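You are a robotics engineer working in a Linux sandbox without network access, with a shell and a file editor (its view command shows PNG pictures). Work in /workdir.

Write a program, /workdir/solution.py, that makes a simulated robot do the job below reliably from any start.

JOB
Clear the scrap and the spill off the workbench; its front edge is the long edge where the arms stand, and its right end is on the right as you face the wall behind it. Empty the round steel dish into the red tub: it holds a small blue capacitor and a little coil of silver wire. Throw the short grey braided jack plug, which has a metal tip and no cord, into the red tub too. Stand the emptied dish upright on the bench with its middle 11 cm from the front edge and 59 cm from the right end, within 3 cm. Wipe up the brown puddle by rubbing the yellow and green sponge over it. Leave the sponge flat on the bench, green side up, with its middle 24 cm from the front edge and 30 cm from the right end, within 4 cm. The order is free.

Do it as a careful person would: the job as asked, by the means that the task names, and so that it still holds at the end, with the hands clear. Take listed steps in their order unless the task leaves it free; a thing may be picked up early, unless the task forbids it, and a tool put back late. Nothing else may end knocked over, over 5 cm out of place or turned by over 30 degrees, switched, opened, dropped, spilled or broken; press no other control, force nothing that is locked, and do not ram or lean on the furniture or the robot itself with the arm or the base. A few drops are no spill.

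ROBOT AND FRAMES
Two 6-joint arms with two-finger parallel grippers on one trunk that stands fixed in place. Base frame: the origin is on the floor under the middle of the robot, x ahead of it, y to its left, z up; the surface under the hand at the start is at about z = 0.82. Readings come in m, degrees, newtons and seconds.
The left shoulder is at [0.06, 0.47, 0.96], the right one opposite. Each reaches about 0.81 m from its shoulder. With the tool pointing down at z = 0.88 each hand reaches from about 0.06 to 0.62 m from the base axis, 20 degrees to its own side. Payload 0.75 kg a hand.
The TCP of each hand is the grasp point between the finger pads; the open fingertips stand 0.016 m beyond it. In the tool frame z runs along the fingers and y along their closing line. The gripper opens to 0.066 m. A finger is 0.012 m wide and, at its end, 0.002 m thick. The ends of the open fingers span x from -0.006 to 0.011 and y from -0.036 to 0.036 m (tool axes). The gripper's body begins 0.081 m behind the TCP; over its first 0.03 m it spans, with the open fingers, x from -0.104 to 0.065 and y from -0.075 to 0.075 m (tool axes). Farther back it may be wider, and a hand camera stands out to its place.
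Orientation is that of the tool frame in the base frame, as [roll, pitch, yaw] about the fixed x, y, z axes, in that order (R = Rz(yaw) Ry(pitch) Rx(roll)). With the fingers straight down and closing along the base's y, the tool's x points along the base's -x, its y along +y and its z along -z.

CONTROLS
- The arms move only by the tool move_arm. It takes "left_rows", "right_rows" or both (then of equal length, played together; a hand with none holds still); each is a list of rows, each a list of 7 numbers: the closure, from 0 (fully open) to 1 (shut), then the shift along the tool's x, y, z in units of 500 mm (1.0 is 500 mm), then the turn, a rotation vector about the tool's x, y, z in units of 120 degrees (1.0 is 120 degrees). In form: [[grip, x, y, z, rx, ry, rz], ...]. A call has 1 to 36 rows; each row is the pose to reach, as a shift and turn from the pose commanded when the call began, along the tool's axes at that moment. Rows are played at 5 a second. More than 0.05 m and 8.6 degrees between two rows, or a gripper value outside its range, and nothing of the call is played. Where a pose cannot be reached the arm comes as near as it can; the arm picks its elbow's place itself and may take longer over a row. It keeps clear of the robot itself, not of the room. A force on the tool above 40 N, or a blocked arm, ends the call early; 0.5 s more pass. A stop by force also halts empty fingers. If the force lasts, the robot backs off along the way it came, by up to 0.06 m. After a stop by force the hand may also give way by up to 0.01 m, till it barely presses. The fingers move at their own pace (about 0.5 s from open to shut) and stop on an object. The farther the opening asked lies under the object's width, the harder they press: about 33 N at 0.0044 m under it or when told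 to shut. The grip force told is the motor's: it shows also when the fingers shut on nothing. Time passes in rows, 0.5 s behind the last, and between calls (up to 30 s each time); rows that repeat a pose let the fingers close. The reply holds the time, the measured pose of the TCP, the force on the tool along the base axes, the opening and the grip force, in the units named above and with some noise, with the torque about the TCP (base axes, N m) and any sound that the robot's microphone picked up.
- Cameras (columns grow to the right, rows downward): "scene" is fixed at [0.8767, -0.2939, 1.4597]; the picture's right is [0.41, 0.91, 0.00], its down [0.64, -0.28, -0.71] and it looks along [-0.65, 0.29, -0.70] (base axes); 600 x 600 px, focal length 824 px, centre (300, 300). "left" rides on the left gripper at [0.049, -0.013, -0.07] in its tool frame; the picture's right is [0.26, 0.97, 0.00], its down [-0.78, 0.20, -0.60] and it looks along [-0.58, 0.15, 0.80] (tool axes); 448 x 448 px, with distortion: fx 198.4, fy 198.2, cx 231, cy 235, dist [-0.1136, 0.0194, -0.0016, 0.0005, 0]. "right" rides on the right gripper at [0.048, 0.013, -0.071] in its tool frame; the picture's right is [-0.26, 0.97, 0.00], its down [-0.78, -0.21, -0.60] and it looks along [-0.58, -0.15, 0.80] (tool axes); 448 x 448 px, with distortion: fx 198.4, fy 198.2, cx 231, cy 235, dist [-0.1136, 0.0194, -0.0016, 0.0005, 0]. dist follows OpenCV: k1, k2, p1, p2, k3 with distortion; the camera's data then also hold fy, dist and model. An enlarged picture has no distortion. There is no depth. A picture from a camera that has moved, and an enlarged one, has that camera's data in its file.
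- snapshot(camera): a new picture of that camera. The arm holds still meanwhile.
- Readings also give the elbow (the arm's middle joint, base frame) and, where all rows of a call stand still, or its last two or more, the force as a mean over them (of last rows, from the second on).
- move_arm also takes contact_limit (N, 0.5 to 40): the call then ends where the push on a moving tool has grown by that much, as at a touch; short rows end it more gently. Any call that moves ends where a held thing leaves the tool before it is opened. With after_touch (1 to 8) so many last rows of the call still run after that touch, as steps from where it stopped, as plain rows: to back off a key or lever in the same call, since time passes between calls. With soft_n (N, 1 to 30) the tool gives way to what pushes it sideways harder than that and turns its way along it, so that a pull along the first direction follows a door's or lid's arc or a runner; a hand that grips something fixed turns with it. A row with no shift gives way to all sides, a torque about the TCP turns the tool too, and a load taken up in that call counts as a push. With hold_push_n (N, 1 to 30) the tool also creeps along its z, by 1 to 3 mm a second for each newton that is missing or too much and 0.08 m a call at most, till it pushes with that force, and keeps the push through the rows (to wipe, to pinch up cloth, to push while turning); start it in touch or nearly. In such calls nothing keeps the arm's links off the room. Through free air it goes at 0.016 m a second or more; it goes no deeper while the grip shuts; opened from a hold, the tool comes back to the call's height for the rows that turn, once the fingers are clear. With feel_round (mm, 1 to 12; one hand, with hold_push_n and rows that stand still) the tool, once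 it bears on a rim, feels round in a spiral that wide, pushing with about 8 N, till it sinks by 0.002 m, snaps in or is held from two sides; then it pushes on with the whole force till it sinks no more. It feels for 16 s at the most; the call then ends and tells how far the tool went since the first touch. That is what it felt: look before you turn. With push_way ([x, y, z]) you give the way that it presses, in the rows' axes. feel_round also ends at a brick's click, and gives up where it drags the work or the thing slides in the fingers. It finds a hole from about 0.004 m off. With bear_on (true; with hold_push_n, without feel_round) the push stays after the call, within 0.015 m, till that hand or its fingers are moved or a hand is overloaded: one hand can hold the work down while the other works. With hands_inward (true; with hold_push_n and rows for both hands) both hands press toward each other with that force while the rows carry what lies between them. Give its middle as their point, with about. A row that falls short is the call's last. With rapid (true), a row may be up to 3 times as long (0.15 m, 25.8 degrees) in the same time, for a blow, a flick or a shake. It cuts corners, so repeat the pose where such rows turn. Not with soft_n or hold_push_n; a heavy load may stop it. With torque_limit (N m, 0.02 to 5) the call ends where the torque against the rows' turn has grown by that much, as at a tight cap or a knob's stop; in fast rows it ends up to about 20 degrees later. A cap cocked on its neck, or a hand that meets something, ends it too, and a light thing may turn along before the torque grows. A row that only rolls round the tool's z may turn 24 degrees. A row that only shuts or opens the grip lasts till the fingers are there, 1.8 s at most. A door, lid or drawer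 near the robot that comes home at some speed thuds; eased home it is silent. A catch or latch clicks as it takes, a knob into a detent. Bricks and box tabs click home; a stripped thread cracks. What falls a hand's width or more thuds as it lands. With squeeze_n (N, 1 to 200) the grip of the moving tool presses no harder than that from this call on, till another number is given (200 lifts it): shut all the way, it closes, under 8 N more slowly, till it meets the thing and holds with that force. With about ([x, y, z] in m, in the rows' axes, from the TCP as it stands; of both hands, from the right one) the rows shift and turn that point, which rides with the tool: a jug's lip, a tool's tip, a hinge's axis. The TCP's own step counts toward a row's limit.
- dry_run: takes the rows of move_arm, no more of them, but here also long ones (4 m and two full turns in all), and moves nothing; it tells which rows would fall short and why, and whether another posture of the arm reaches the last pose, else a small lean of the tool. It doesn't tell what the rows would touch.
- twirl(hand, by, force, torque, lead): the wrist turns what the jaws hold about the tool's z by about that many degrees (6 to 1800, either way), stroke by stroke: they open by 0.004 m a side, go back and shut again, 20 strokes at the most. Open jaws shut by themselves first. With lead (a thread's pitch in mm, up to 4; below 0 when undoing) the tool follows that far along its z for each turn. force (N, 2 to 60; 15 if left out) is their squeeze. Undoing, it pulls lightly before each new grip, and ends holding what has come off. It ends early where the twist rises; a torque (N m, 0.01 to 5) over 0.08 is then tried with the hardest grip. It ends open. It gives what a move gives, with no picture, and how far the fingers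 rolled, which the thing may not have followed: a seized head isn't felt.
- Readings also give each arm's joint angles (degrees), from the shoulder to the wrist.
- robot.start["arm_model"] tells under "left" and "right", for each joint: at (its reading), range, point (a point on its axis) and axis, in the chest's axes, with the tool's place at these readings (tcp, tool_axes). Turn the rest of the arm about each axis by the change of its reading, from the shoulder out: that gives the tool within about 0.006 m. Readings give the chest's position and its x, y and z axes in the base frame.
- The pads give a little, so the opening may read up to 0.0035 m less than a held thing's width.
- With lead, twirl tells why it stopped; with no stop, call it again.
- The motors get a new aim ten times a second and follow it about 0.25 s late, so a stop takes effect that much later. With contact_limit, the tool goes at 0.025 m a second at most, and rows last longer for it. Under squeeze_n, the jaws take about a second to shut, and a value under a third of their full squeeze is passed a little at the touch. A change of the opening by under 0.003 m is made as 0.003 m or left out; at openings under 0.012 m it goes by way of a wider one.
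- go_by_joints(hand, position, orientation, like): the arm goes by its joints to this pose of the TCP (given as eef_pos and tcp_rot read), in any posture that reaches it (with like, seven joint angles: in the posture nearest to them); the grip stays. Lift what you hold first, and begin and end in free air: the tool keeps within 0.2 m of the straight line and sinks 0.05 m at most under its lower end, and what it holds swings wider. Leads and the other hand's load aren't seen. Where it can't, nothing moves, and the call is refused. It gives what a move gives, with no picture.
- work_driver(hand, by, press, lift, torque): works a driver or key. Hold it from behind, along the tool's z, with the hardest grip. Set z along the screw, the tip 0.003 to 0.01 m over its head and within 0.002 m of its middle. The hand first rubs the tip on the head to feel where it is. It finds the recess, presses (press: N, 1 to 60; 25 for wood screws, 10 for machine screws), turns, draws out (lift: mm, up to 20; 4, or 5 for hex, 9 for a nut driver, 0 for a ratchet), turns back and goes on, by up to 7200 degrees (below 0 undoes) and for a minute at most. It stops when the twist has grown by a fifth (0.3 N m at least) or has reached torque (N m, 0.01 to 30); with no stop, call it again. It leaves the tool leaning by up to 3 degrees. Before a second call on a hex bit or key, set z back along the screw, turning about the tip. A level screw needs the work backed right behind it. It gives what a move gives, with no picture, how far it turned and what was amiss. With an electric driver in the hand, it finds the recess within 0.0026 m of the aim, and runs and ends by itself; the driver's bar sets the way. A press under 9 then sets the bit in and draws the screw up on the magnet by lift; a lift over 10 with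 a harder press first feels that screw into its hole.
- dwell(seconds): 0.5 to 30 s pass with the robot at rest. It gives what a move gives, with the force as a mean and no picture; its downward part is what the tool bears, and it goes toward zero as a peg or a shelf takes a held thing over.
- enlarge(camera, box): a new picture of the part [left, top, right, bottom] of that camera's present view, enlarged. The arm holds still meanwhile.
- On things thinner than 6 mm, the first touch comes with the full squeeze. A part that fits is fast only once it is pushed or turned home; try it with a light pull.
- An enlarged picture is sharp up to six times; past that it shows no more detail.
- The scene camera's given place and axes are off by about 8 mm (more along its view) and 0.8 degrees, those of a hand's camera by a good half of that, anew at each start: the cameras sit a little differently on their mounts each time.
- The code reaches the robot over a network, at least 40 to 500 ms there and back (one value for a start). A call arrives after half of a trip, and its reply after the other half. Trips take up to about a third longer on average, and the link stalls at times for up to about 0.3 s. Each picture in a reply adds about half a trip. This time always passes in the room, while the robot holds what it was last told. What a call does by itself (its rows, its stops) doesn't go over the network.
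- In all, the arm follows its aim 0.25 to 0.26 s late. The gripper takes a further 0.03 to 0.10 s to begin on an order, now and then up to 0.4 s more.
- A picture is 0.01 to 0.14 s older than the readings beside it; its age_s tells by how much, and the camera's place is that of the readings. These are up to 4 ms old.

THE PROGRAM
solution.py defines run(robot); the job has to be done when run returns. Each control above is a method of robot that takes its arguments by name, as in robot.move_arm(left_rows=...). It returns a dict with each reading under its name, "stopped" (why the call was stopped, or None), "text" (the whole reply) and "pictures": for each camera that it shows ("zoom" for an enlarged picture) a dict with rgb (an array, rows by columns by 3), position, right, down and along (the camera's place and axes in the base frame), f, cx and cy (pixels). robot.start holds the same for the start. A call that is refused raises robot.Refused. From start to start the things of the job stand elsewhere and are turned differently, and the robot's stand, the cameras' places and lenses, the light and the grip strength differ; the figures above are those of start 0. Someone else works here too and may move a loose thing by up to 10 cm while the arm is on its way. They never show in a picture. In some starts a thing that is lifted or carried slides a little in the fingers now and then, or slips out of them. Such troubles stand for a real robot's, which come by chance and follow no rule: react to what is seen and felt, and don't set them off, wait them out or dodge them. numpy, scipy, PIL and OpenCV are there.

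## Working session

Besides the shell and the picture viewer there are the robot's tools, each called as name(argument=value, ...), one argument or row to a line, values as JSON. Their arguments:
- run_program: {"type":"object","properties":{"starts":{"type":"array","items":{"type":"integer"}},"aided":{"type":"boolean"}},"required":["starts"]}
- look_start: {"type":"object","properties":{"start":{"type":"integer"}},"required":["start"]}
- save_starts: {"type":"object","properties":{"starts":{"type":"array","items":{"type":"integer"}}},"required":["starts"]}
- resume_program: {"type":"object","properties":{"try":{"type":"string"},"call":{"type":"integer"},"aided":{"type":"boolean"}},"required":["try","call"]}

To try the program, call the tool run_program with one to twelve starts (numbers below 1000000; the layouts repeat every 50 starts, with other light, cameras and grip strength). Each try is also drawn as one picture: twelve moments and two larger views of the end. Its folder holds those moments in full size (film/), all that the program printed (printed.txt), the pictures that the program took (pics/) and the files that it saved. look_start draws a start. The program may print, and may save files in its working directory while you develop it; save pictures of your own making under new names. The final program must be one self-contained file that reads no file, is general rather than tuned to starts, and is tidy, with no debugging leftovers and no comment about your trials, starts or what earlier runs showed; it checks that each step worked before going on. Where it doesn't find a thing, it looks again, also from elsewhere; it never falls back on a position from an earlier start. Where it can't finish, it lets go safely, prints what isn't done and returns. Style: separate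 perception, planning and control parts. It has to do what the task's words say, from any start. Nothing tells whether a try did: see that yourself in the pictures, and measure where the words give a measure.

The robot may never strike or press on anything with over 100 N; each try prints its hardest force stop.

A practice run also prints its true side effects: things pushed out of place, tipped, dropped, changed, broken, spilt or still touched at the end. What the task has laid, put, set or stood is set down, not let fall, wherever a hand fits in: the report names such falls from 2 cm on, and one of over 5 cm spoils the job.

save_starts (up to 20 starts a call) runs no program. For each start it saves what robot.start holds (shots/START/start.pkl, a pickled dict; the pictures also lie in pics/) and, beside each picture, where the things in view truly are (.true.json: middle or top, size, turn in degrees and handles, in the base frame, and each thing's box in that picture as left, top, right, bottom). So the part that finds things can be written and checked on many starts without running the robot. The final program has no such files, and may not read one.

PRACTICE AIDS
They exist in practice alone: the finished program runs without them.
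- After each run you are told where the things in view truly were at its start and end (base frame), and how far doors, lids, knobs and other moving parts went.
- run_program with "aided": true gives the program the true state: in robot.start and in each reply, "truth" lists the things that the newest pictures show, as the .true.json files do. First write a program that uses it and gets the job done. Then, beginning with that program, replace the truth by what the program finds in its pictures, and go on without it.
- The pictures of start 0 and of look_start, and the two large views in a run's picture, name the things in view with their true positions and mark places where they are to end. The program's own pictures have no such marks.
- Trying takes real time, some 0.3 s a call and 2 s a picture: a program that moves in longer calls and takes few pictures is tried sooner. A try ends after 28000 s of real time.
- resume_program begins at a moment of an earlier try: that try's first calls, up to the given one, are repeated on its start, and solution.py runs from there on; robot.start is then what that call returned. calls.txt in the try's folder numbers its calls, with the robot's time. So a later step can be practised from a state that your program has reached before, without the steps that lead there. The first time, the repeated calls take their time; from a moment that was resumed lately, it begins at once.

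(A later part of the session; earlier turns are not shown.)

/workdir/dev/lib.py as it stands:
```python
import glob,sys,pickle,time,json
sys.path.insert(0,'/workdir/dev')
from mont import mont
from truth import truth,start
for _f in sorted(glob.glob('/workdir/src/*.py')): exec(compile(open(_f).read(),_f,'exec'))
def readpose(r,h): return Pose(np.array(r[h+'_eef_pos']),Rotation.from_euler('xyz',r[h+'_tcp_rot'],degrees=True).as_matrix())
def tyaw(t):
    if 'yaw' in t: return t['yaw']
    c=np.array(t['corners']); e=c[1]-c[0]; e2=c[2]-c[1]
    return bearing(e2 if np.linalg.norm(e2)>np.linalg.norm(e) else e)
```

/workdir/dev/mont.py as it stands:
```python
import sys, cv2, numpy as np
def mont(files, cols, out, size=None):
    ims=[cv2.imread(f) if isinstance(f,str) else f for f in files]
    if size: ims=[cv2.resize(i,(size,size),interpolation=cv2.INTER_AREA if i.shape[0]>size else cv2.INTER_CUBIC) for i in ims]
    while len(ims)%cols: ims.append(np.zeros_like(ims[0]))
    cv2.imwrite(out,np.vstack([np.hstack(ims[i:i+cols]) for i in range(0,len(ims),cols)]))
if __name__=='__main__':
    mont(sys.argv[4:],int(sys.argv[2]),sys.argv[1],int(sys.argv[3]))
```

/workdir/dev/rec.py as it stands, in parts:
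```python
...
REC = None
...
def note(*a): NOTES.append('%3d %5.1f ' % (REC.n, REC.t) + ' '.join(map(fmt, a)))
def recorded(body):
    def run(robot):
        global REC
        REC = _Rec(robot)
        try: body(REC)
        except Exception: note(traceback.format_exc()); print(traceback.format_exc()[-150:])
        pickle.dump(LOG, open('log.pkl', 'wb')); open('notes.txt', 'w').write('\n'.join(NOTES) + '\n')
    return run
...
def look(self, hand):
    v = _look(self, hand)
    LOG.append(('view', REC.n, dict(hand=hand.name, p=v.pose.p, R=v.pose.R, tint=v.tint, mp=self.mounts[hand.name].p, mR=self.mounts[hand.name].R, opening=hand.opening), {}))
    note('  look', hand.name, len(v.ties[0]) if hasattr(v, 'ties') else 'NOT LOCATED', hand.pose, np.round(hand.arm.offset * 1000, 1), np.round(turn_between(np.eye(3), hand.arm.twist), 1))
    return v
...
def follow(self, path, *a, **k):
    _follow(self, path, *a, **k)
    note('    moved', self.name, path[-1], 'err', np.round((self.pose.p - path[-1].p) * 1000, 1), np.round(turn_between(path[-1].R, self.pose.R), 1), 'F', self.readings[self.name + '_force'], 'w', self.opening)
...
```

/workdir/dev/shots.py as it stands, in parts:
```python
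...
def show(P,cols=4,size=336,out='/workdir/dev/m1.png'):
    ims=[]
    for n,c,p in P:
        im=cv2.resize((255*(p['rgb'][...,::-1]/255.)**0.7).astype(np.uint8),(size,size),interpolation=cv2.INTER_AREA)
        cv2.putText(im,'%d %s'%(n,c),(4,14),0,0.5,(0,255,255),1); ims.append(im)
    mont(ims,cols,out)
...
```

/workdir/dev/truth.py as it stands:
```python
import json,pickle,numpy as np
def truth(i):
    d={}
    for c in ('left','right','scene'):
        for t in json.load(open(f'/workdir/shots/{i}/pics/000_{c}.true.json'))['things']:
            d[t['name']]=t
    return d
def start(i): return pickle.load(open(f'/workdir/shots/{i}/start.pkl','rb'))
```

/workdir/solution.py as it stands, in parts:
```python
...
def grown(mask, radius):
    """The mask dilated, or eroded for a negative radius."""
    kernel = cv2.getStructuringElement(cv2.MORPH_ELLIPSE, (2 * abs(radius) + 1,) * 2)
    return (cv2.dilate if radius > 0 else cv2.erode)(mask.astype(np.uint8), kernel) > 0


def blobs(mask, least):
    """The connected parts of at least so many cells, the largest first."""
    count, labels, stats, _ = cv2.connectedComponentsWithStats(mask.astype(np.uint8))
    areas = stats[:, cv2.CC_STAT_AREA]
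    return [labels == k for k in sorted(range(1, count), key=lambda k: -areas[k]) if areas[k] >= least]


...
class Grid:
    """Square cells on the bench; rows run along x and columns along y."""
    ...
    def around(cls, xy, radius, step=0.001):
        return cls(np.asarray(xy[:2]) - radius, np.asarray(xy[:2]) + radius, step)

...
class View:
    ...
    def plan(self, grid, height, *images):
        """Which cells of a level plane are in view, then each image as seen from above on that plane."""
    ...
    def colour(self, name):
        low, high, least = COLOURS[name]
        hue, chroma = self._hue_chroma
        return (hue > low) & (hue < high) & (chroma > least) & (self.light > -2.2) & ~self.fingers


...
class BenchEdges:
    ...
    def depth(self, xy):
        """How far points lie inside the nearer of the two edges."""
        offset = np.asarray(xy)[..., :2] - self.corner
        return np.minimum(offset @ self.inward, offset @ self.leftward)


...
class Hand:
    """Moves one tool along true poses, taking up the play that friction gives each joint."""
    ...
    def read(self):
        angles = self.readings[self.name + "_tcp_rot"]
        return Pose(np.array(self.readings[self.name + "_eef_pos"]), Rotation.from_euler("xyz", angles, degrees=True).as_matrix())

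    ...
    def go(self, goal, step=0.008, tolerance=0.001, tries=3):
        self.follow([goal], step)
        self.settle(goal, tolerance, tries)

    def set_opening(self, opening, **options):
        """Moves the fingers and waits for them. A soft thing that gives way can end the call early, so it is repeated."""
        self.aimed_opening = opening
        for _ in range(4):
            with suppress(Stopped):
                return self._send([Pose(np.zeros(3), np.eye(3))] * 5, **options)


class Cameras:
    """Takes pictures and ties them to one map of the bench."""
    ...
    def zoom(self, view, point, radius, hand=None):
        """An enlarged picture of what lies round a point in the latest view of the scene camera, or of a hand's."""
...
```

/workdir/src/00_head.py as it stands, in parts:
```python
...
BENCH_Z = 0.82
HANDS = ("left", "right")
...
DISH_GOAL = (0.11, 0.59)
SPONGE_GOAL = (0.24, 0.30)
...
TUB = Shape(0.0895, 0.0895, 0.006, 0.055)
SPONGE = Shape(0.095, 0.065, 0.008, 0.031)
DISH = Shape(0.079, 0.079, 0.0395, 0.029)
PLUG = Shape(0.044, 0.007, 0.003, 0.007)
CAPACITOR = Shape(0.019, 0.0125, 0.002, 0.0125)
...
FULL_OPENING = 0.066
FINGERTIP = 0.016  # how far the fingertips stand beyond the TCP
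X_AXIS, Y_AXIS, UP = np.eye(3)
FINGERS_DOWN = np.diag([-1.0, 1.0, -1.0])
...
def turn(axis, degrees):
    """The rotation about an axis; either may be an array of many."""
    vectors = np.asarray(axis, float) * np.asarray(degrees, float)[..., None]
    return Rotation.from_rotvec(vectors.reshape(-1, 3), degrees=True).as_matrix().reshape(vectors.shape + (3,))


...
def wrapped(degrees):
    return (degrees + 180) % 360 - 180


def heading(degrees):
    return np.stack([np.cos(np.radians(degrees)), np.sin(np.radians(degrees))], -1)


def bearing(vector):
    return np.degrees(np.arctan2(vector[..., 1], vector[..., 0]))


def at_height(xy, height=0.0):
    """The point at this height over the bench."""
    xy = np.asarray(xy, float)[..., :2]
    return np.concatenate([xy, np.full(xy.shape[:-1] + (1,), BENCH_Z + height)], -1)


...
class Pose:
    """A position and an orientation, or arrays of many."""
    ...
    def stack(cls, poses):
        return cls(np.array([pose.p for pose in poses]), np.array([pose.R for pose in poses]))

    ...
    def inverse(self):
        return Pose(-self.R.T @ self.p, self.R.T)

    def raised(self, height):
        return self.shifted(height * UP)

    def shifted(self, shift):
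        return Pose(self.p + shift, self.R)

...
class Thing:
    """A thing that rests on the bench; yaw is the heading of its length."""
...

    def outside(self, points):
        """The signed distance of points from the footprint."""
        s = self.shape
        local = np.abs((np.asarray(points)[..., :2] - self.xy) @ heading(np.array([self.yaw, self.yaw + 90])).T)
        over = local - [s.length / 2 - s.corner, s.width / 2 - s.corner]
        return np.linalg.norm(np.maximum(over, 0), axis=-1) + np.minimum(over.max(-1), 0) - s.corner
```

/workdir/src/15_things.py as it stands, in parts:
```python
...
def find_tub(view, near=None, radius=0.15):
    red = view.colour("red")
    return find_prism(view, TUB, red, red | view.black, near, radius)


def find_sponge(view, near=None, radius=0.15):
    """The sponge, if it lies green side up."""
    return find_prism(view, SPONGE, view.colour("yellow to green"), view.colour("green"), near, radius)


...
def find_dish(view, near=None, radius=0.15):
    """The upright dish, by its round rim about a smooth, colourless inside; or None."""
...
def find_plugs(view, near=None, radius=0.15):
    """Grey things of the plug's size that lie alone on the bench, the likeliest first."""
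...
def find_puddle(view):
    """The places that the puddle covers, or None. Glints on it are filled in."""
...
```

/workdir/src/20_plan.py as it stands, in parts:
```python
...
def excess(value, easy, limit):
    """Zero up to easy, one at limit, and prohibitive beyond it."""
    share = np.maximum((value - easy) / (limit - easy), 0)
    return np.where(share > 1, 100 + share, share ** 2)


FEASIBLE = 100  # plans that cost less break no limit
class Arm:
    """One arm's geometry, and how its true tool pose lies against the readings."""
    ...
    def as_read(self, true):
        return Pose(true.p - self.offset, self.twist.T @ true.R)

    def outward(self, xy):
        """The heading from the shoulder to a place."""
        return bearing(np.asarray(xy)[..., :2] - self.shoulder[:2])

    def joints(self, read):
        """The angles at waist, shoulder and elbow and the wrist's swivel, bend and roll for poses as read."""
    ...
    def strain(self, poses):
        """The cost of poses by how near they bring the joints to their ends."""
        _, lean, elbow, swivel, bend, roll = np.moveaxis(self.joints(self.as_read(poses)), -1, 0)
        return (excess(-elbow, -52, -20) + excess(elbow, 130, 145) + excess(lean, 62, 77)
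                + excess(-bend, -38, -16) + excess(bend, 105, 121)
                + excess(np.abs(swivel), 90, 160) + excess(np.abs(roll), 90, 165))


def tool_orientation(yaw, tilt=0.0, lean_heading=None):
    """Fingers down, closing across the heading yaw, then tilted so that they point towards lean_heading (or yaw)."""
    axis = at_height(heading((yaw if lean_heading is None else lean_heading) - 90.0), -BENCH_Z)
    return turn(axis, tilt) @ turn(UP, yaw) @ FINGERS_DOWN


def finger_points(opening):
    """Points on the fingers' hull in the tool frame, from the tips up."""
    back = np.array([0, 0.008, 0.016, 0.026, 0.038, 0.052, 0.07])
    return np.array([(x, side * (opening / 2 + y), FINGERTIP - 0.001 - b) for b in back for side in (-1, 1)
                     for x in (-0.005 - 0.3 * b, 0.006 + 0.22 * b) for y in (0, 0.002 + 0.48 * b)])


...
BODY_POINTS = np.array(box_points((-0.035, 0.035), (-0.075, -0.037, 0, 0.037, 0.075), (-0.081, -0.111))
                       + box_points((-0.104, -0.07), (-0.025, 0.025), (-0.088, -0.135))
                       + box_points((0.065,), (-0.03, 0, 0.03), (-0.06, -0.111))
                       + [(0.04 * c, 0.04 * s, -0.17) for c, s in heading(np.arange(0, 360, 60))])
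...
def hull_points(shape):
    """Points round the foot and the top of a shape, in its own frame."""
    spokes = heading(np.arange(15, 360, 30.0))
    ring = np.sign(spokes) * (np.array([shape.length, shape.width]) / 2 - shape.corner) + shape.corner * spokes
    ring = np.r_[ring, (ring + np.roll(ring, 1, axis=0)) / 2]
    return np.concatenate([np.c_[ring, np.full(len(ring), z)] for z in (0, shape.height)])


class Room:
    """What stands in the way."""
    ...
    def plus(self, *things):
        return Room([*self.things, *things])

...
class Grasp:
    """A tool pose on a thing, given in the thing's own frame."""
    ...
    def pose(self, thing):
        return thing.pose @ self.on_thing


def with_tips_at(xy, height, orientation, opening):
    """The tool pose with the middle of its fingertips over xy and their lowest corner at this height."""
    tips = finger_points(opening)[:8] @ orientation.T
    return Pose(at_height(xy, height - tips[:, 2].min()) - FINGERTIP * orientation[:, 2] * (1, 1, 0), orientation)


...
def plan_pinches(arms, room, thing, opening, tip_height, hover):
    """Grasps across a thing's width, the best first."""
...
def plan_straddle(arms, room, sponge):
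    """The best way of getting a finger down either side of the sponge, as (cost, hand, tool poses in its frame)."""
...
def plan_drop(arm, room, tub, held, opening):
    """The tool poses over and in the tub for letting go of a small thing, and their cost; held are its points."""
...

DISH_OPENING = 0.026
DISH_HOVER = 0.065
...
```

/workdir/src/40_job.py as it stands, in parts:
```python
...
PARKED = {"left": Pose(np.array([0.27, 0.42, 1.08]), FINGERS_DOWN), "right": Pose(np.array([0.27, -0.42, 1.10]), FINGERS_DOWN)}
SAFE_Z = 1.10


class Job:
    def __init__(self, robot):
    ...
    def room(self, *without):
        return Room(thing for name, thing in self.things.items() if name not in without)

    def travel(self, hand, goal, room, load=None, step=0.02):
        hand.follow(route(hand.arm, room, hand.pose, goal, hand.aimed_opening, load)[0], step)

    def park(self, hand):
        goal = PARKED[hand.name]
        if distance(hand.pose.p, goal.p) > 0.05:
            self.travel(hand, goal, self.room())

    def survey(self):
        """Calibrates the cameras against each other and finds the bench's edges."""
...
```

```bash
cd /workdir
python - <<'E'
p='src/20_plan.py'; s=open(p).read()
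a=s.index('DISH_OPENING = ')
s=s[:a]+'''DISH_OPENING = 0.022
DISH_HOVER = 0.05
POUR_TILTS = np.arange(0, 131, 10)
POUR_YAWS = np.arange(-140, 141, 10)


def rim_grip(tilt, side):
    """The tool's pose in the dish's frame for a grip on its wall; the fingers point along x, tilted from upright."""
    tip_height = 0.011
    middle = 0.55 * (DISH.height - tip_height) * np.tan(np.radians(tilt))
    return with_tips_at((middle, side * (DISH.corner - 0.002)), tip_height, tool_orientation(0.0, tilt), 0.0).raised(-BENCH_Z)


def plan_dish_stand(arm, room, xy, grip, capacitor=None):
    """The dish's yaw that best suits taking or leaving it at a place with this grip; as (cost, Thing)."""
    yaws = np.arange(0, 360, 7.5)
    dish = Thing(DISH, np.asarray(xy))
    poses = Pose(np.tile(at_height(xy), (len(yaws), 1)), turn(UP, yaws)) @ grip
    costs = np.max([room.cost(arm, poses.raised(height), DISH_OPENING, touched=[dish]) for height in (0, DISH_HOVER)], axis=0)
    costs += np.abs(wrapped(bearing(poses.R[..., 1]) - 90 - arm.outward(xy))) / 300
    if capacitor is not None:
        gap = capacitor.outside(poses @ finger_points(DISH_OPENING)[:16]).min(-1)
        costs += np.clip(1 - gap / 0.008, 0, 1.5)
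    return costs.min(), replace(dish, yaw=yaws[costs.argmin()])


def plan_pour(arm, room, tub, grip):
    """The cost and the poses of the held dish as it tips over the tub, from level to past upright.

    For each part of the rim that could serve as the lip, the dish's yaw along the way is found by dynamic programming.
    """
    load = grip.inverse() @ hull_points(DISH)[::2]
    tilts = POUR_TILTS[:, None] + 0.0 * POUR_YAWS
    yaws = arm.outward(tub.xy) + POUR_YAWS + 0.0 * tilts
    apart = np.abs(np.subtract.outer(POUR_YAWS, POUR_YAWS))
    best = (np.inf, None)
    for lip_angle in bearing(grip.p) + np.arange(80, 281, 20):
        lip = np.r_[DISH.corner * heading(lip_angle), DISH.height]
        orientations = turn(UP, yaws) @ turn(np.r_[heading(lip_angle + 90), 0], tilts)
        lips = at_height(tub.xy - 0.012 * heading(yaws + lip_angle), TUB.height + 0.015)
        lips[..., 2] += DISH.height * np.maximum(np.cos(np.radians(tilts)), 0)
        dishes = Pose(lips - orientations @ lip, orientations)
        lifts = np.maximum(BENCH_Z + 0.028 - ((dishes @ grip) @ BODY_POINTS)[..., 2].min(-1), 0)
        dishes = dishes.shifted(lifts[..., None] * UP)
        costs = room.plus(tub).cost(arm, dishes @ grip, 0.005, load) + excess(lifts, 0, 0.045) * 4
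        wrist = arm.joints(arm.as_read(dishes @ grip))[..., 3:]
        total, ways = costs[0], []
        for k in range(1, len(POUR_TILTS)):
            swing = np.abs(wrist[k, :, None] - wrist[k - 1, None, :]).max(-1)
            step = total + excess(apart, 0, 21) / (2 if POUR_TILTS[k] < 70 else 1) + excess(swing, 15, 45)
            ways.append(step.argmin(1))
            total = step.min(1) + costs[k]
        columns = [total.argmin()]
        for way in ways[::-1]:
            columns.insert(0, way[columns[0]])
        cost = total.min() if total.min() >= FEASIBLE else total.min() / 5
        if cost < best[0]:
            best = (cost, [dishes[k, column] for k, column in enumerate(columns)])
    return best


def plan_dish_grasp(arms, room, dish, capacitor, destination, tub=None):
    """The best grip for bringing the dish to a place, by way of a pour into the tub if one is given."""
    options = []
    for (hand, arm), tilt, side in product(arms.items(), (20, 32, 42, 52), (-1, 1)):
        grip = rim_grip(tilt, side)
        cost, turned = plan_dish_stand(arm, room.plus(tub), dish.xy, grip, capacitor)
        cost += plan_dish_stand(arm, room.plus(tub), destination, grip)[0] + tilt / 100
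        options.append((Grasp(hand, dish.pose.inverse() @ turned.pose @ grip, DISH_OPENING, cost), grip))
    best = None
    for grasp, grip in sorted(options, key=lambda option: option[0].cost):
        if best is not None and grasp.cost >= best.cost:
            break
        if tub is not None and grasp.cost < FEASIBLE:
            grasp = replace(grasp, cost=grasp.cost + plan_pour(arms[grasp.hand], room, tub, grip)[0])
        if best is None or grasp.cost < best.cost:
            best = grasp
    return best
'''
open(p,'w').write(s)
E
cd dev; cat > t_plan.py <<'E'
from lib import *
np.set_printoptions(precision=0,suppress=True)
s=start(0); arms={h:Arm(s['arm_model'][h],np.array(s['chest position'])) for h in HANDS}
tl=lambda R: np.degrees(np.arccos(np.clip(-R[2,2],-1,1)))
for i in range(30):
    T=truth(i); mk=lambda n,sh: Thing(sh,np.array(T[n]['centre'][:2]),tyaw(T[n]))
    tub,dish,sp,plug=mk('red battery recycling tub',TUB),mk('steel dish',DISH),mk('sponge',SPONGE),mk('braided jack plug',PLUG)
    off=dish.xy-[0.48,-0.13]; t0=time.time()
    g=plan_dish_grasp(arms,Room([sp]),dish,mk('blue capacitor',CAPACITOR),off+[0.35,0.05],tub)
    yaw=bearing(g.on_thing.R[:,1])-90; grip=Pose(np.zeros(3),turn(UP,-yaw))@g.on_thing
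    c,P=plan_pour(arms[g.hand],Room([sp]),tub,grip); P=Pose.stack(P)
    gs=plan_straddle(arms,Room([tub]),sp)
    w=arms[g.hand].joints(P@grip)
    print(i,dish.xy*100,tub.xy*100,'| dish %s %.1f t%d pour %.1f'%(g.hand[0],g.cost,tl(g.on_thing.R),c),w[0],w[-1],'lip %.3f'%((P[-1]@hull_points(DISH))[:,2].min()-.875),'| sp %s %.1f t%d'%(gs[1][0],gs[0],tl(gs[2][-1].R)),'%.1fs'%(time.time()-t0))
E
python t_plan.py
```

```text
0 [ 48. -13.] [47.  2.] | dish r 1.3 t42 pour 0.5 [ 65.  54.  51. -33.  44.  52.] [ 32.  67.  57. 120.  76.   1.] lip 0.037 | sp r 0.0 t0 2.9s
1 [48. -8.] [48. 14.] | dish l 1.0 t41 pour 0.2 [-59.  42.  72.  47.  53. -85.] [-15.  60.  65. -98.  92. -20.] lip 0.035 | sp r 0.0 t0 3.3s
2 [48. -3.] [47. 20.] | dish l 1.0 t42 pour 0.2 [-56.  35.  84.  50.  51. -92.] [ -7.  54.  78. -96.  94. -13.] lip 0.035 | sp r 0.0 t0 3.0s
3 [ 48. -13.] [49.  5.] | dish r 1.4 t42 pour 0.7 [ 62.  56.  47. -23.  40.  34.] [ 35.  67.  56. 129.  67.  -5.] lip 0.037 | sp r 0.0 t0 3.2s
4 [53. -8.] [52. 20.] | dish l 1.7 t42 pour 0.2 [-51.  42.  72.  47.  53. -86.] [ -7.  60.  65. -98.  92. -20.] lip 0.035 | sp r 0.0 t0 2.8s
5 [43. -3.] [42. 13.] | dish l 1.2 t31 pour 0.6 [-61.  35.  80.  32.  48. -66.] [ -19.   54.   89. -114.  100.   12.] lip 0.046 | sp r 0.3 t0 3.5s
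6 [53. -3.] [54. 13.] | dish l 1.1 t42 pour 0.2 [-54.  52.  55.  43.  57. -77.] [ -14.   62.   61. -105.   81.  -20.] lip 0.035 | sp r 0.0 t0 2.2s
7 [48. -8.] [47. 10.] | dish l 1.0 t42 pour 0.2 [-62.  47.  64.  45.  55. -82.] [-20.  64.  56. -99.  90. -24.] lip 0.035 | sp r 0.1 t0 3.3s
8 [48. -8.] [46.  8.] | dish l 1.1 t42 pour 0.2 [-64.  46.  64.  45.  54. -82.] [-22.  64.  57. -99.  90. -24.] lip 0.035 | sp r 0.0 t0 3.3s
9 [ 53. -13.] [52. -1.] | dish r 1.1 t42 pour 0.4 [ 58.  51.  56. -26.  36.  38.] [ 28.  69.  52. 120.  75.   3.] lip 0.037 | sp r 0.0 t0 2.8s
10 [53. -8.] [52. 10.] | dish l 1.7 t42 pour 0.2 [-57.  55.  49.  42.  58. -75.] [ -18.   64.   57. -105.   80.  -22.] lip 0.035 | sp r 0.0 t0 2.4s
11 [ 48. -13.] [46.  8.] | dish r 1.6 t42 pour 0.9 [ 63.  52.  54. -11.  33.  16.] [ 39.  68.  54. 129.  67.  -4.] lip 0.037 | sp r 0.0 t0 2.9s
12 [53. -8.] [54.  5.] | dish r 2.5 t42 pour 1.7 [ 43.  56.  47. -18.  38.  26.] [  59.   73.   51. -146.   69.   28.] lip 0.041 | sp r 0.0 t0 3.2s
13 [48. -3.] [48.  8.] | dish l 1.1 t31 pour 0.6 [-58.  49.  55.  27.  55. -57.] [ -22.   63.   67. -118.   92.    3.] lip 0.046 | sp r 0.0 t0 2.5s
14 [ 53. -13.] [46. 15.] | dish r 116.3 t52 pour 114.3 [ 57.  62.  41.  42.  37. -55.] [ 50.  74.  46. 160.  56. -38.] lip 0.038 | sp r 0.0 t0 3.5s
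15 [43. -8.] [42.  7.] | dish l 1.2 t42 pour 0.2 [-68.  44.  69.  46.  54. -84.] [-25.  62.  62. -98.  91. -22.] lip 0.035 | sp r 0.3 t0 3.2s
16 [48. -8.] [48.  8.] | dish l 1.1 t42 pour 0.2 [-61.  50.  57.  43.  56. -78.] [ -21.   61.   64. -105.   82.  -19.] lip 0.035 | sp r 0.0 t0 3.5s
17 [48. -8.] [48. 14.] | dish l 1.0 t41 pour 0.2 [-58.  43.  71.  47.  53. -85.] [-14.  61.  64. -98.  91. -20.] lip 0.035 | sp r 0.0 t0 2.9s
18 [48. -8.] [48.  7.] | dish r 1.6 t42 pour 0.9 [ 61.  52.  53. -11.  33.  16.] [ 37.  68.  54. 129.  66.  -4.] lip 0.037 | sp r 0.0 t0 3.5s
19 [48. -3.] [47. 26.] | dish l 1.0 t42 pour 0.2 [-51.  31.  90.  51.  50. -95.] [  0.  51.  85. -95.  96. -10.] lip 0.035 | sp r 0.0 t0 4.3s
20 [ 48. -13.] [46.  4.] | dish r 1.2 t42 pour 0.4 [ 64.  51.  57. -26.  36.  38.] [ 34.  69.  52. 120.  75.   3.] lip 0.037 | sp r 0.0 t0 3.0s
21 [48. -8.] [47.  5.] | dish r 1.4 t42 pour 0.6 [ 64.  53.  52. -24.  38.  36.] [ 36.  65.  60. 130.  69.  -7.] lip 0.037 | sp r 0.0 t0 3.5s
22 [ 43. -13.] [42. -3.] | dish r 1.6 t31 pour 0.6 [ 66.  49.  56. -27.  55.  57.] [ 29.  63.  68. 118.  93.  -3.] lip 0.046 | sp r 0.0 t0 2.6s
23 [ 53. -13.] [53. -1.] | dish r 1.2 t42 pour 0.5 [ 56.  52.  54. -25.  37.  37.] [ 26.  70.  49. 120.  74.   5.] lip 0.037 | sp r 0.0 t0 2.7s
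24 [53. -3.] [53. 16.] | dish l 0.9 t41 pour 0.2 [-53.  55.  48.  43.  66. -84.] [ -11.   59.   68. -105.   83.  -17.] lip 0.035 | sp r 0.1 t0 1.9s
25 [48. -8.] [48.  3.] | dish r 1.3 t42 pour 0.5 [ 62.  52.  54. -25.  37.  37.] [ 34.  64.  62. 130.  70.  -7.] lip 0.037 | sp r 0.0 t0 2.7s
26 [48. -8.] [48.  7.] | dish l 1.2 t42 pour 0.2 [-62.  51.  56.  43.  57. -78.] [ -22.   61.   63. -105.   82.  -19.] lip 0.035 | sp r 0.0 t0 3.4s
27 [48. -3.] [47. 12.] | dish l 1.0 t42 pour 0.2 [-61.  43.  70.  47.  53. -85.] [-17.  61.  64. -98.  91. -21.] lip 0.035 | sp r 0.0 t0 3.8s
28 [43. -8.] [42.  6.] | dish r 1.2 t42 pour 0.4 [ 70.  54.  50. -33.  44.  52.] [ 37.  67.  56. 120.  76.   2.] lip 0.037 | sp r 0.0 t0 3.0s
29 [48. -8.] [48.  6.] | dish l 1.4 t42 pour 0.2 [-62.  52.  54.  43.  57. -77.] [ -22.   62.   61. -105.   81.  -20.] lip 0.035 | sp r 0.2 t0 4.2s
```

```bash
cd /workdir; cat >> src/20_plan.py <<'E'


SPONGE_GRIP = 0.042


def plan_wipe(arm, room, spill, grip):
    """The cost and the poses of the held sponge for rubbing to and fro over the places in spill, clear of the things."""
    load = grip.inverse() @ hull_points(SPONGE)
    edges = np.r_[finger_points(SPONGE_GRIP), load]
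    spill = spill[::len(spill) // 400 + 1]
    best = (np.inf, None)
    for yaw in np.arange(0, 360, 15):
        axes = heading(np.array([yaw, yaw + 90]))
        low, high = (spill @ axes.T).min(0), (spill @ axes.T).max(0)
        middle, half = (low + high) / 2, np.maximum((high - low) / 2 - (0.022, 0.0), (0, 0.022))
        if arm.strain(Thing(SPONGE, middle @ axes, yaw).pose @ grip) >= FEASIBLE:
            continue
        stroke = np.linspace(-half[1], half[1], int(half[1] / 0.003))
        lanes = np.linspace(-half[0], half[0], int(np.ceil(half[0] / 0.014)) + 1)
        wanted = (middle + [(lane, side) for lane in lanes for side in (*stroke, *stroke[::-1])]) @ axes
        places = Grid.around(middle @ axes, 0.1, 0.004).points().reshape(-1, 3)
        orientation = turn(UP, yaw)
        places = places[room.gap((Pose(places, np.tile(orientation, (len(places), 1, 1))) @ grip) @ edges) > 0.007]
        if not len(places):
            continue
        path = places[np.linalg.norm(wanted[:, None] - places[:, :2], axis=-1).argmin(1)]
        passes = (Thing(SPONGE, np.zeros(2), yaw).outside(spill[:, None] - path[:, :2]) < -0.006).sum(1)
        sponges = Pose(path, np.tile(orientation, (len(path), 1, 1)))
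        cost = room.cost(arm, sponges @ grip, SPONGE_GRIP).max() + 60 * np.mean(np.maximum(1 - passes / 8, 0))
        cost += 100 * max(np.linalg.norm(np.diff(path, axis=0), axis=-1).max() - 0.03, 0)
        if cost < best[0]:
            best = (cost, [sponges[k] for k in range(len(path))])
    return best


def plan_sponge_rest(arm, room, xy, grip):
    """The sponge's place, and the shift that draws the open jaws off along its length, where they don't catch it."""
    options = []
    for yaw, way in product(np.arange(0, 360, 15), (-1, 1)):
        sponge = Thing(SPONGE, xy, yaw)
        pose, shift = sponge.pose @ grip, np.r_[way * 0.068 * heading(yaw), 0]
        poses = Pose.stack([pose, pose.shifted(shift / 2), pose.shifted(shift), pose.shifted(shift).raised(0.04)])
        cost = room.cost(arm, poses, FULL_OPENING).max() + excess(-room.gap(sponge.pose @ hull_points(SPONGE)), -0.02, 0.0)
        options.append((cost + abs(wrapped(bearing(pose.R[:, 1]) - 90)) / 90 + 8 * shift[0], sponge, shift))
    return min(options, key=lambda option: option[0])
E
cat >> src/15_things.py <<'E'


def find_capacitor(view, near, radius, floor=0.0):
    """The blue capacitor, lying at this height over the bench; or None."""
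    grid = Grid.around(near, radius)
    seen, blue = view.plan(grid, floor + CAPACITOR.height / 2, view.colour("blue"))
    for blob in blobs(grown(grown(seen & (blue > 0.5), 2), -2), 70):
        points = grid.place(np.argwhere(blob))
        if len(points) < 700:
            return Thing(CAPACITOR, points.mean(0), bearing(np.linalg.eigh(np.cov(points.T))[1][:, 1]))
    return None
E
python - <<'E'
p='/workdir/src/40_job.py'; s=open(p).read()
s+='''
    # ------------------------------------------------------------ finding things

    def refresh(self, view, *names):
        """Updates the things that a view shows; says whether it showed them all."""
        found = {name: FINDERS[name](view, self.things[name].xy, 0.13) for name in names}
        for name, thing in found.items():
            if thing is not None:
                self.things[name] = thing.turned_like(self.things[name])
        return all(found.values())

    def find_plug(self, view):
        others = self.room("plug")
        for plug in find_plugs(view):
            if self.edges.depth(plug.xy) > 0 and others.gap(at_height(plug.xy)[None]) > 0.008:
                close = find_plugs(self.cameras.zoom(view, at_height(plug.xy), 0.06), plug.xy, 0.015)
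                if close:
                    return close[0]
        return None

    # ------------------------------------------------------------ the steps

    def throw_plug(self):
        plug = self.things["plug"]
        grasp = plan_pinches(self.arms, self.room("plug"), plug, 0.026, 0.0, 0.04)[0]
        hand = self.hands[grasp.hand]
        hand.aimed_opening = grasp.opening
        self.travel(hand, grasp.pose(plug).raised(0.04), self.room())
        for height in (0.012, 0.0):
            self.refresh(self.cameras.look(hand), "plug")
            hand.follow([grasp.pose(self.things["plug"]).raised(height)], 0.004)
        self.cameras.look(hand)
        hand.set_opening(0.0)
        hand.follow([hand.pose.raised(0.025)], 0.005)
        self.cameras.look(hand)
        del self.things["plug"]
        held = grasp.on_thing.inverse() @ hull_points(PLUG)
        _, over, _ = plan_drop(hand.arm, self.room("tub"), self.things["tub"], held, 0.02)
        self.travel(hand, over, self.room(), held)
        self.refresh(self.cameras.look(hand), "tub")
        _, over, inside = plan_drop(hand.arm, self.room("tub"), self.things["tub"], held, 0.02)
        hand.follow([over, inside], 0.006)
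        hand.set_opening(0.02)
        hand.follow([over], 0.008)
        hand.aimed_opening = FULL_OPENING
        hand.follow([over.raised(0.03)])
        view = self.cameras.look(hand)
        self.cameras.zoom(view, at_height(self.things["tub"].xy, 0.02), 0.07, hand)
        self.park(hand)

    def empty_dish(self):
        goal = self.edges.place(*DISH_GOAL)
        scene = self.cameras.scene()
        self.refresh(scene, "dish", "tub", "sponge")
        dish = self.things["dish"]
        capacitor = find_capacitor(self.cameras.zoom(scene, at_height(dish.xy, 0.015), 0.06), dish.xy, 0.04, 0.004)
        grasp = plan_dish_grasp(self.arms, self.room("dish", "tub"), dish, capacitor, goal, self.things["tub"])
        hand = self.hands[grasp.hand]
        hand.aimed_opening = grasp.opening
        self.travel(hand, grasp.pose(dish).raised(DISH_HOVER), self.room())
        for height in (0.026, 0.0):
            self.refresh(self.cameras.look(hand), "dish")
            hand.go(grasp.pose(self.things["dish"]).raised(height), 0.004, 0.002, 2)
        self.cameras.look(hand)
        hand.set_opening(0.0)
        self.cameras.look(hand)
        hand.follow([hand.pose.raised(0.02)], 0.004)
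        self.cameras.look(hand)
        del self.things["dish"]
        grip = grasp.on_thing
        load = grip.inverse() @ hull_points(DISH)
        pour = plan_pour(hand.arm, self.room("tub"), self.things["tub"], grip)[1]
        self.travel(hand, pour[0] @ grip, self.room(), load, 0.012)
        self.refresh(self.cameras.look(hand), "tub")
        self.cameras.scene()
        pour = [pose @ grip for pose in plan_pour(hand.arm, self.room("tub"), self.things["tub"], grip)[1]]
        hand.follow(pour[:10], 0.01, 4)
        for pose in pour[10:]:
            hand.follow([pose], 0.008, 3)
            scene = self.cameras.scene()
            self.cameras.zoom(scene, at_height(self.things["tub"].xy, 0.06), 0.1)
            self.cameras.look(hand)
        hand.follow(pour[::-1], 0.012, 5)
        self.cameras.look(hand)
        stand = plan_dish_stand(hand.arm, self.room(), goal, grip)[1]
        self.travel(hand, (stand.pose @ grip).raised(0.02), self.room(), load, 0.012)
        self.cameras.look(hand)
        hand.go(stand.pose @ grip, 0.003, 0.002, 2)
        self.cameras.look(hand)
        hand.set_opening(DISH_OPENING)
        self.things["dish"] = stand
        hand.follow([hand.pose.raised(DISH_HOVER)], 0.006)
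        view = self.cameras.look(hand)
        self.refresh(view, "dish")
        self.cameras.zoom(view, at_height(self.things["dish"].xy, 0.015), 0.05, hand)
        hand.aimed_opening = FULL_OPENING
        self.park(hand)

    def wipe(self, spill):
        self.refresh(self.cameras.scene(), "dish", "tub", "sponge")
        sponge = self.things["sponge"]
        _, name, stages = plan_straddle(self.arms, self.room("sponge"), sponge)
        hand = self.hands[name]
        self.travel(hand, sponge.pose @ stages[0], self.room())
        self.refresh(self.cameras.look(hand), "sponge")
        sponge = self.things.pop("sponge")
        hand.follow([sponge.pose @ stages[1]], 0.005)
        hand.follow([sponge.pose @ stage for stage in stages[2:]], 0.002, 2)
        self.cameras.look(hand)
        hand.set_opening(SPONGE_GRIP)
        grip = replace(sponge, xy=hand.pose.p[:2] + FINGERTIP * hand.pose.R[:2, 2]).pose.inverse() @ hand.pose
        load = grip.inverse() @ hull_points(SPONGE)
        hand.follow([hand.pose.raised(0.015)], 0.005)
        strokes = [pose @ grip for pose in plan_wipe(hand.arm, self.room(), spill, grip)[1]]
        self.travel(hand, strokes[0].raised(0.015), self.room(), load)
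        self.cameras.look(hand)
        hand.follow([pose.raised(-0.004) for pose in strokes + strokes[::-1]][::2], 0.015)
        hand.follow([strokes[0].raised(0.018)], 0.006)
        _, rest, shift = plan_sponge_rest(hand.arm, self.room(), self.edges.place(*SPONGE_GOAL), grip)
        self.travel(hand, (rest.pose @ grip).raised(0.015), self.room(), load)
        self.cameras.look(hand)
        hand.go(rest.pose @ grip, 0.004, 0.002, 2)
        hand.set_opening(FULL_OPENING)
        self.things["sponge"] = rest
        hand.follow([hand.pose.shifted(shift)], 0.004)
        hand.follow([hand.pose.raised(0.05)], 0.008)
        self.refresh(self.cameras.look(hand), "sponge")
        self.travel(hand, Pose(at_height(spill.mean(0) + (0.02, 0), 0.13), FINGERS_DOWN), self.room())
        self.cameras.look(hand)
        self.park(hand)
        scene = self.cameras.scene()
        for place in (spill.mean(0), self.things["tub"].xy, self.things["dish"].xy):
            self.cameras.zoom(scene, at_height(place, 0.01), 0.08)

    def run(self):
        scene = self.survey()[0]
        self.things = {"tub": find_tub(scene), "dish": find_dish(scene), "sponge": find_sponge(scene)}
        spill = find_puddle(scene)
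        self.things["plug"] = self.find_plug(scene)
        self.throw_plug()
        self.empty_dish()
        self.wipe(spill)


def run(robot):
    Job(robot).run()
'''
s=s.replace("SAFE_Z = 1.10\n","SAFE_Z = 1.10\nFINDERS = {\"tub\": find_tub, \"dish\": find_dish, \"sponge\": find_sponge,\n           \"plug\": lambda *where: next(iter(find_plugs(*where)), None)}\n")
open(p,'w').write(s)
p='/workdir/src/00_head.py'; s=open(p).read()
s=s.replace('''    def outside(self, points):''','''    def turned_like(self, other):
        """The same thing, its yaw given as near to the other's as a half turn allows."""
        return replace(self, yaw=other.yaw + (0 if self.shape is DISH else wrapped(2 * (self.yaw - other.yaw)) / 2))

    def outside(self, points):''')
open(p,'w').write(s)
E
cat > dev/tail.py <<'E'
NAMES = dict(tub='red battery recycling tub', dish='steel dish', sponge='sponge', plug='braided jack plug', capacitor='blue capacitor', coil='tinned wire coil')
def _wrap(name, show):
    f = globals()[name]
    def g(*a, **k):
        r = f(*a, **k); note(name, *show(r)); return r
    globals()[name] = g
_wrap('plan_pinches', lambda r: (r[0].hand, r[0].cost, r[0].on_thing))
_wrap('plan_drop', lambda r: (r[0], r[2]))
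_wrap('plan_dish_grasp', lambda r: (r.hand, r.cost, r.on_thing))
_wrap('plan_straddle', lambda r: r[:2])
_wrap('plan_wipe', lambda r: (r[0], r[1] and r[1][0], r[1] and len(r[1])))
_wrap('plan_sponge_rest', lambda r: r)
_wrap('route', lambda r: (r[1], max(p.p[2] for p in r[0])))
_wrap('find_capacitor', lambda r: (r,))
_wrap('find_edges', lambda r: (None,) if r is None else (r.corner, bearing(r.inward)))
def _tr(n):
    t = REC.truth.get(NAMES[n]); return None if t is None else (t['centre'], t.get('yaw'), t.get('tilt'))
for _n, _f in list(FINDERS.items()):
    def _g(*a, _n=_n, _f=_f):
        r = _f(*a); note('find', _n, r, 'true', _tr(_n)); return r
    FINDERS[_n] = _g
_so = Hand.set_opening
def so(self, *a, **k):
    _so(self, *a, **k); note('grip', self.name, a, self.opening, self.readings[self.name + '_gripper_force'])
Hand.set_opening = so
_look2 = Cameras.look
def look2(self, hand):
    v = _look2(self, hand)
    if 'truth' in REC.start and hand.aimed_opening < 0.01: note('     held? dish', _tr('dish'), 'cap', _tr('capacitor'), 'coil', _tr('coil'), 'plug', _tr('plug'))
    return v
Cameras.look = look2
run = recorded(run)
E
cat > dev/build.sh <<'E'
cd /workdir; if [ "$1" = final ]; then cat src/*.py > solution.py; else cat src/*.py dev/rec.py dev/tail.py > solution.py; fi; python -B -c "import solution"; rm -rf __pycache__
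E
sh dev/build.sh
```

```text
(no output)
```

run_program(
  starts=[1,0],
  aided=true,
)

```text
start 1: the program ran to its end; ended at 290 s after 126 calls; force stops 0; side effects: none; picture: runs/011_start1/film.png
truly, at the start (base frame, m): blue capacitor middle [0.497, -0.074, 0.83], turned -90.0 degrees; red battery recycling tub middle [0.475, 0.138, 0.847], turned -165.0 degrees; tinned wire coil middle [0.465, -0.08, 0.827], turned -90.0 degrees; braided jack plug middle [0.418, 0.22, 0.824], turned 21.0 degrees; steel dish middle [0.48, -0.08, 0.834], turned -90.0 degrees; workbench front strip top [0.365, 0.4, 0.82], turned -90.0 degrees; sponge middle [0.316, -0.168, 0.836]; microfibre cloth middle [0.368, -0.332, 0.823], its own corners [[0.275, -0.234, 0.823], [0.269, -0.42, 0.823], [0.455, -0.427, 0.823], [0.461, -0.241, 0.823]], 100% lying open; bench cleaner bottle trigger middle [0.55, -0.389, 1.0], turned to -0.0 degrees (shut 0.0, open 20.0); green filter board middle [0.6, -0.03, 0.826], turned -82.0 degrees; bench cleaner bottle middle [0.55, -0.42, 0.932], turned -90.0 degrees; flux pen's cap middle [0.642, -0.181, 0.826], turned 0.0 degrees; flux pen middle [0.642, -0.133, 0.826], turned 0.0 degrees; flux brush middle [0.581, -0.32, 0.828], turned -10.0 degrees; soldering iron middle [0.736, -0.2, 0.9], turned 0.0 degrees
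truly, at the end (base frame, m): red battery recycling tub middle [0.475, 0.138, 0.847], turned -166.0 degrees; tinned wire coil middle [0.491, 0.146, 0.825], turned 51.0 degrees; braided jack plug middle [0.47, 0.136, 0.826], turned -69.0 degrees; steel dish middle [0.359, 0.092, 0.834], turned -36.0 degrees; sponge middle [0.475, -0.198, 0.836]; bench cleaner bottle trigger middle [0.55, -0.389, 1.0], turned to -0.0 degrees (shut 0.0, open 20.0); microfibre cloth middle [0.368, -0.332, 0.823], its own corners [[0.275, -0.234, 0.823], [0.269, -0.42, 0.823], [0.455, -0.427, 0.823], [0.461, -0.241, 0.823]], 100% lying open; bench cleaner bottle middle [0.55, -0.42, 0.932], turned -90.0 degrees; white battery wire middle [0.582, 0.366, 0.842]; open radio middle [0.61, 0.456, 0.845], turned -90.0 degrees; battery pack middle [0.605, 0.293, 0.829], turned -89.0 degrees; flux brush middle [0.581, -0.32, 0.828], turned -10.0 degrees
truly, parts that move: bench cleaner bottle trigger turns from 0 (shut) to 20 (open) degrees: -0 at the start, -0 to -0 on the way, -0 at the end

start 0: the program ran to its end; ended at 290 s after 125 calls; force stops 0; side effects: none; picture: runs/011_start0/film.png
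truly, at the start (base frame, m): blue capacitor middle [0.497, -0.124, 0.83], turned -90.0 degrees; red battery recycling tub middle [0.468, 0.02, 0.847], turned 34.0 degrees; tinned wire coil middle [0.465, -0.13, 0.827], turned -90.0 degrees; braided jack plug middle [0.398, 0.142, 0.824], turned 158.0 degrees; steel dish middle [0.48, -0.13, 0.834], turned -90.0 degrees; sponge middle [0.46, -0.232, 0.836]; microfibre cloth middle [0.368, -0.382, 0.823], its own corners [[0.275, -0.284, 0.823], [0.269, -0.47, 0.823], [0.455, -0.477, 0.823], [0.461, -0.291, 0.823]], 100% lying open; bench cleaner bottle trigger middle [0.55, -0.439, 1.0], turned to -0.0 degrees (shut 0.0, open 20.0); green filter board middle [0.6, -0.08, 0.826], turned -82.0 degrees; bench cleaner bottle middle [0.55, -0.47, 0.932], turned -90.0 degrees; flux pen middle [0.642, -0.183, 0.826], turned 0.0 degrees; battery pack middle [0.605, 0.243, 0.829], turned -89.0 degrees; flux pen's cap middle [0.642, -0.231, 0.826], turned 0.0 degrees; back cover middle [0.61, 0.234, 0.824], turned -89.0 degrees; flux brush middle [0.581, -0.37, 0.828], turned -10.0 degrees
truly, at the end (base frame, m): red battery recycling tub middle [0.467, 0.02, 0.847], turned 34.0 degrees; tinned wire coil middle [0.446, 0.043, 0.825], turned -150.0 degrees; braided jack plug middle [0.467, -0.014, 0.826], turned -165.0 degrees; steel dish middle [0.345, 0.042, 0.834], turned 7.0 degrees; sponge middle [0.471, -0.254, 0.836]; bench cleaner bottle trigger middle [0.55, -0.439, 1.0], turned to -0.0 degrees (shut 0.0, open 20.0); microfibre cloth middle [0.368, -0.382, 0.823], its own corners [[0.275, -0.285, 0.823], [0.269, -0.47, 0.823], [0.455, -0.477, 0.823], [0.459, -0.292, 0.823]], 100% lying open; bench cleaner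 bottle middle [0.55, -0.47, 0.932], turned -90.0 degrees; flux brush middle [0.581, -0.37, 0.828], turned -10.0 degrees
truly, parts that move: bench cleaner bottle trigger turns from 0 (shut) to 20 (open) degrees: -0 at the start, -0 to -0 on the way, -0 at the end
```

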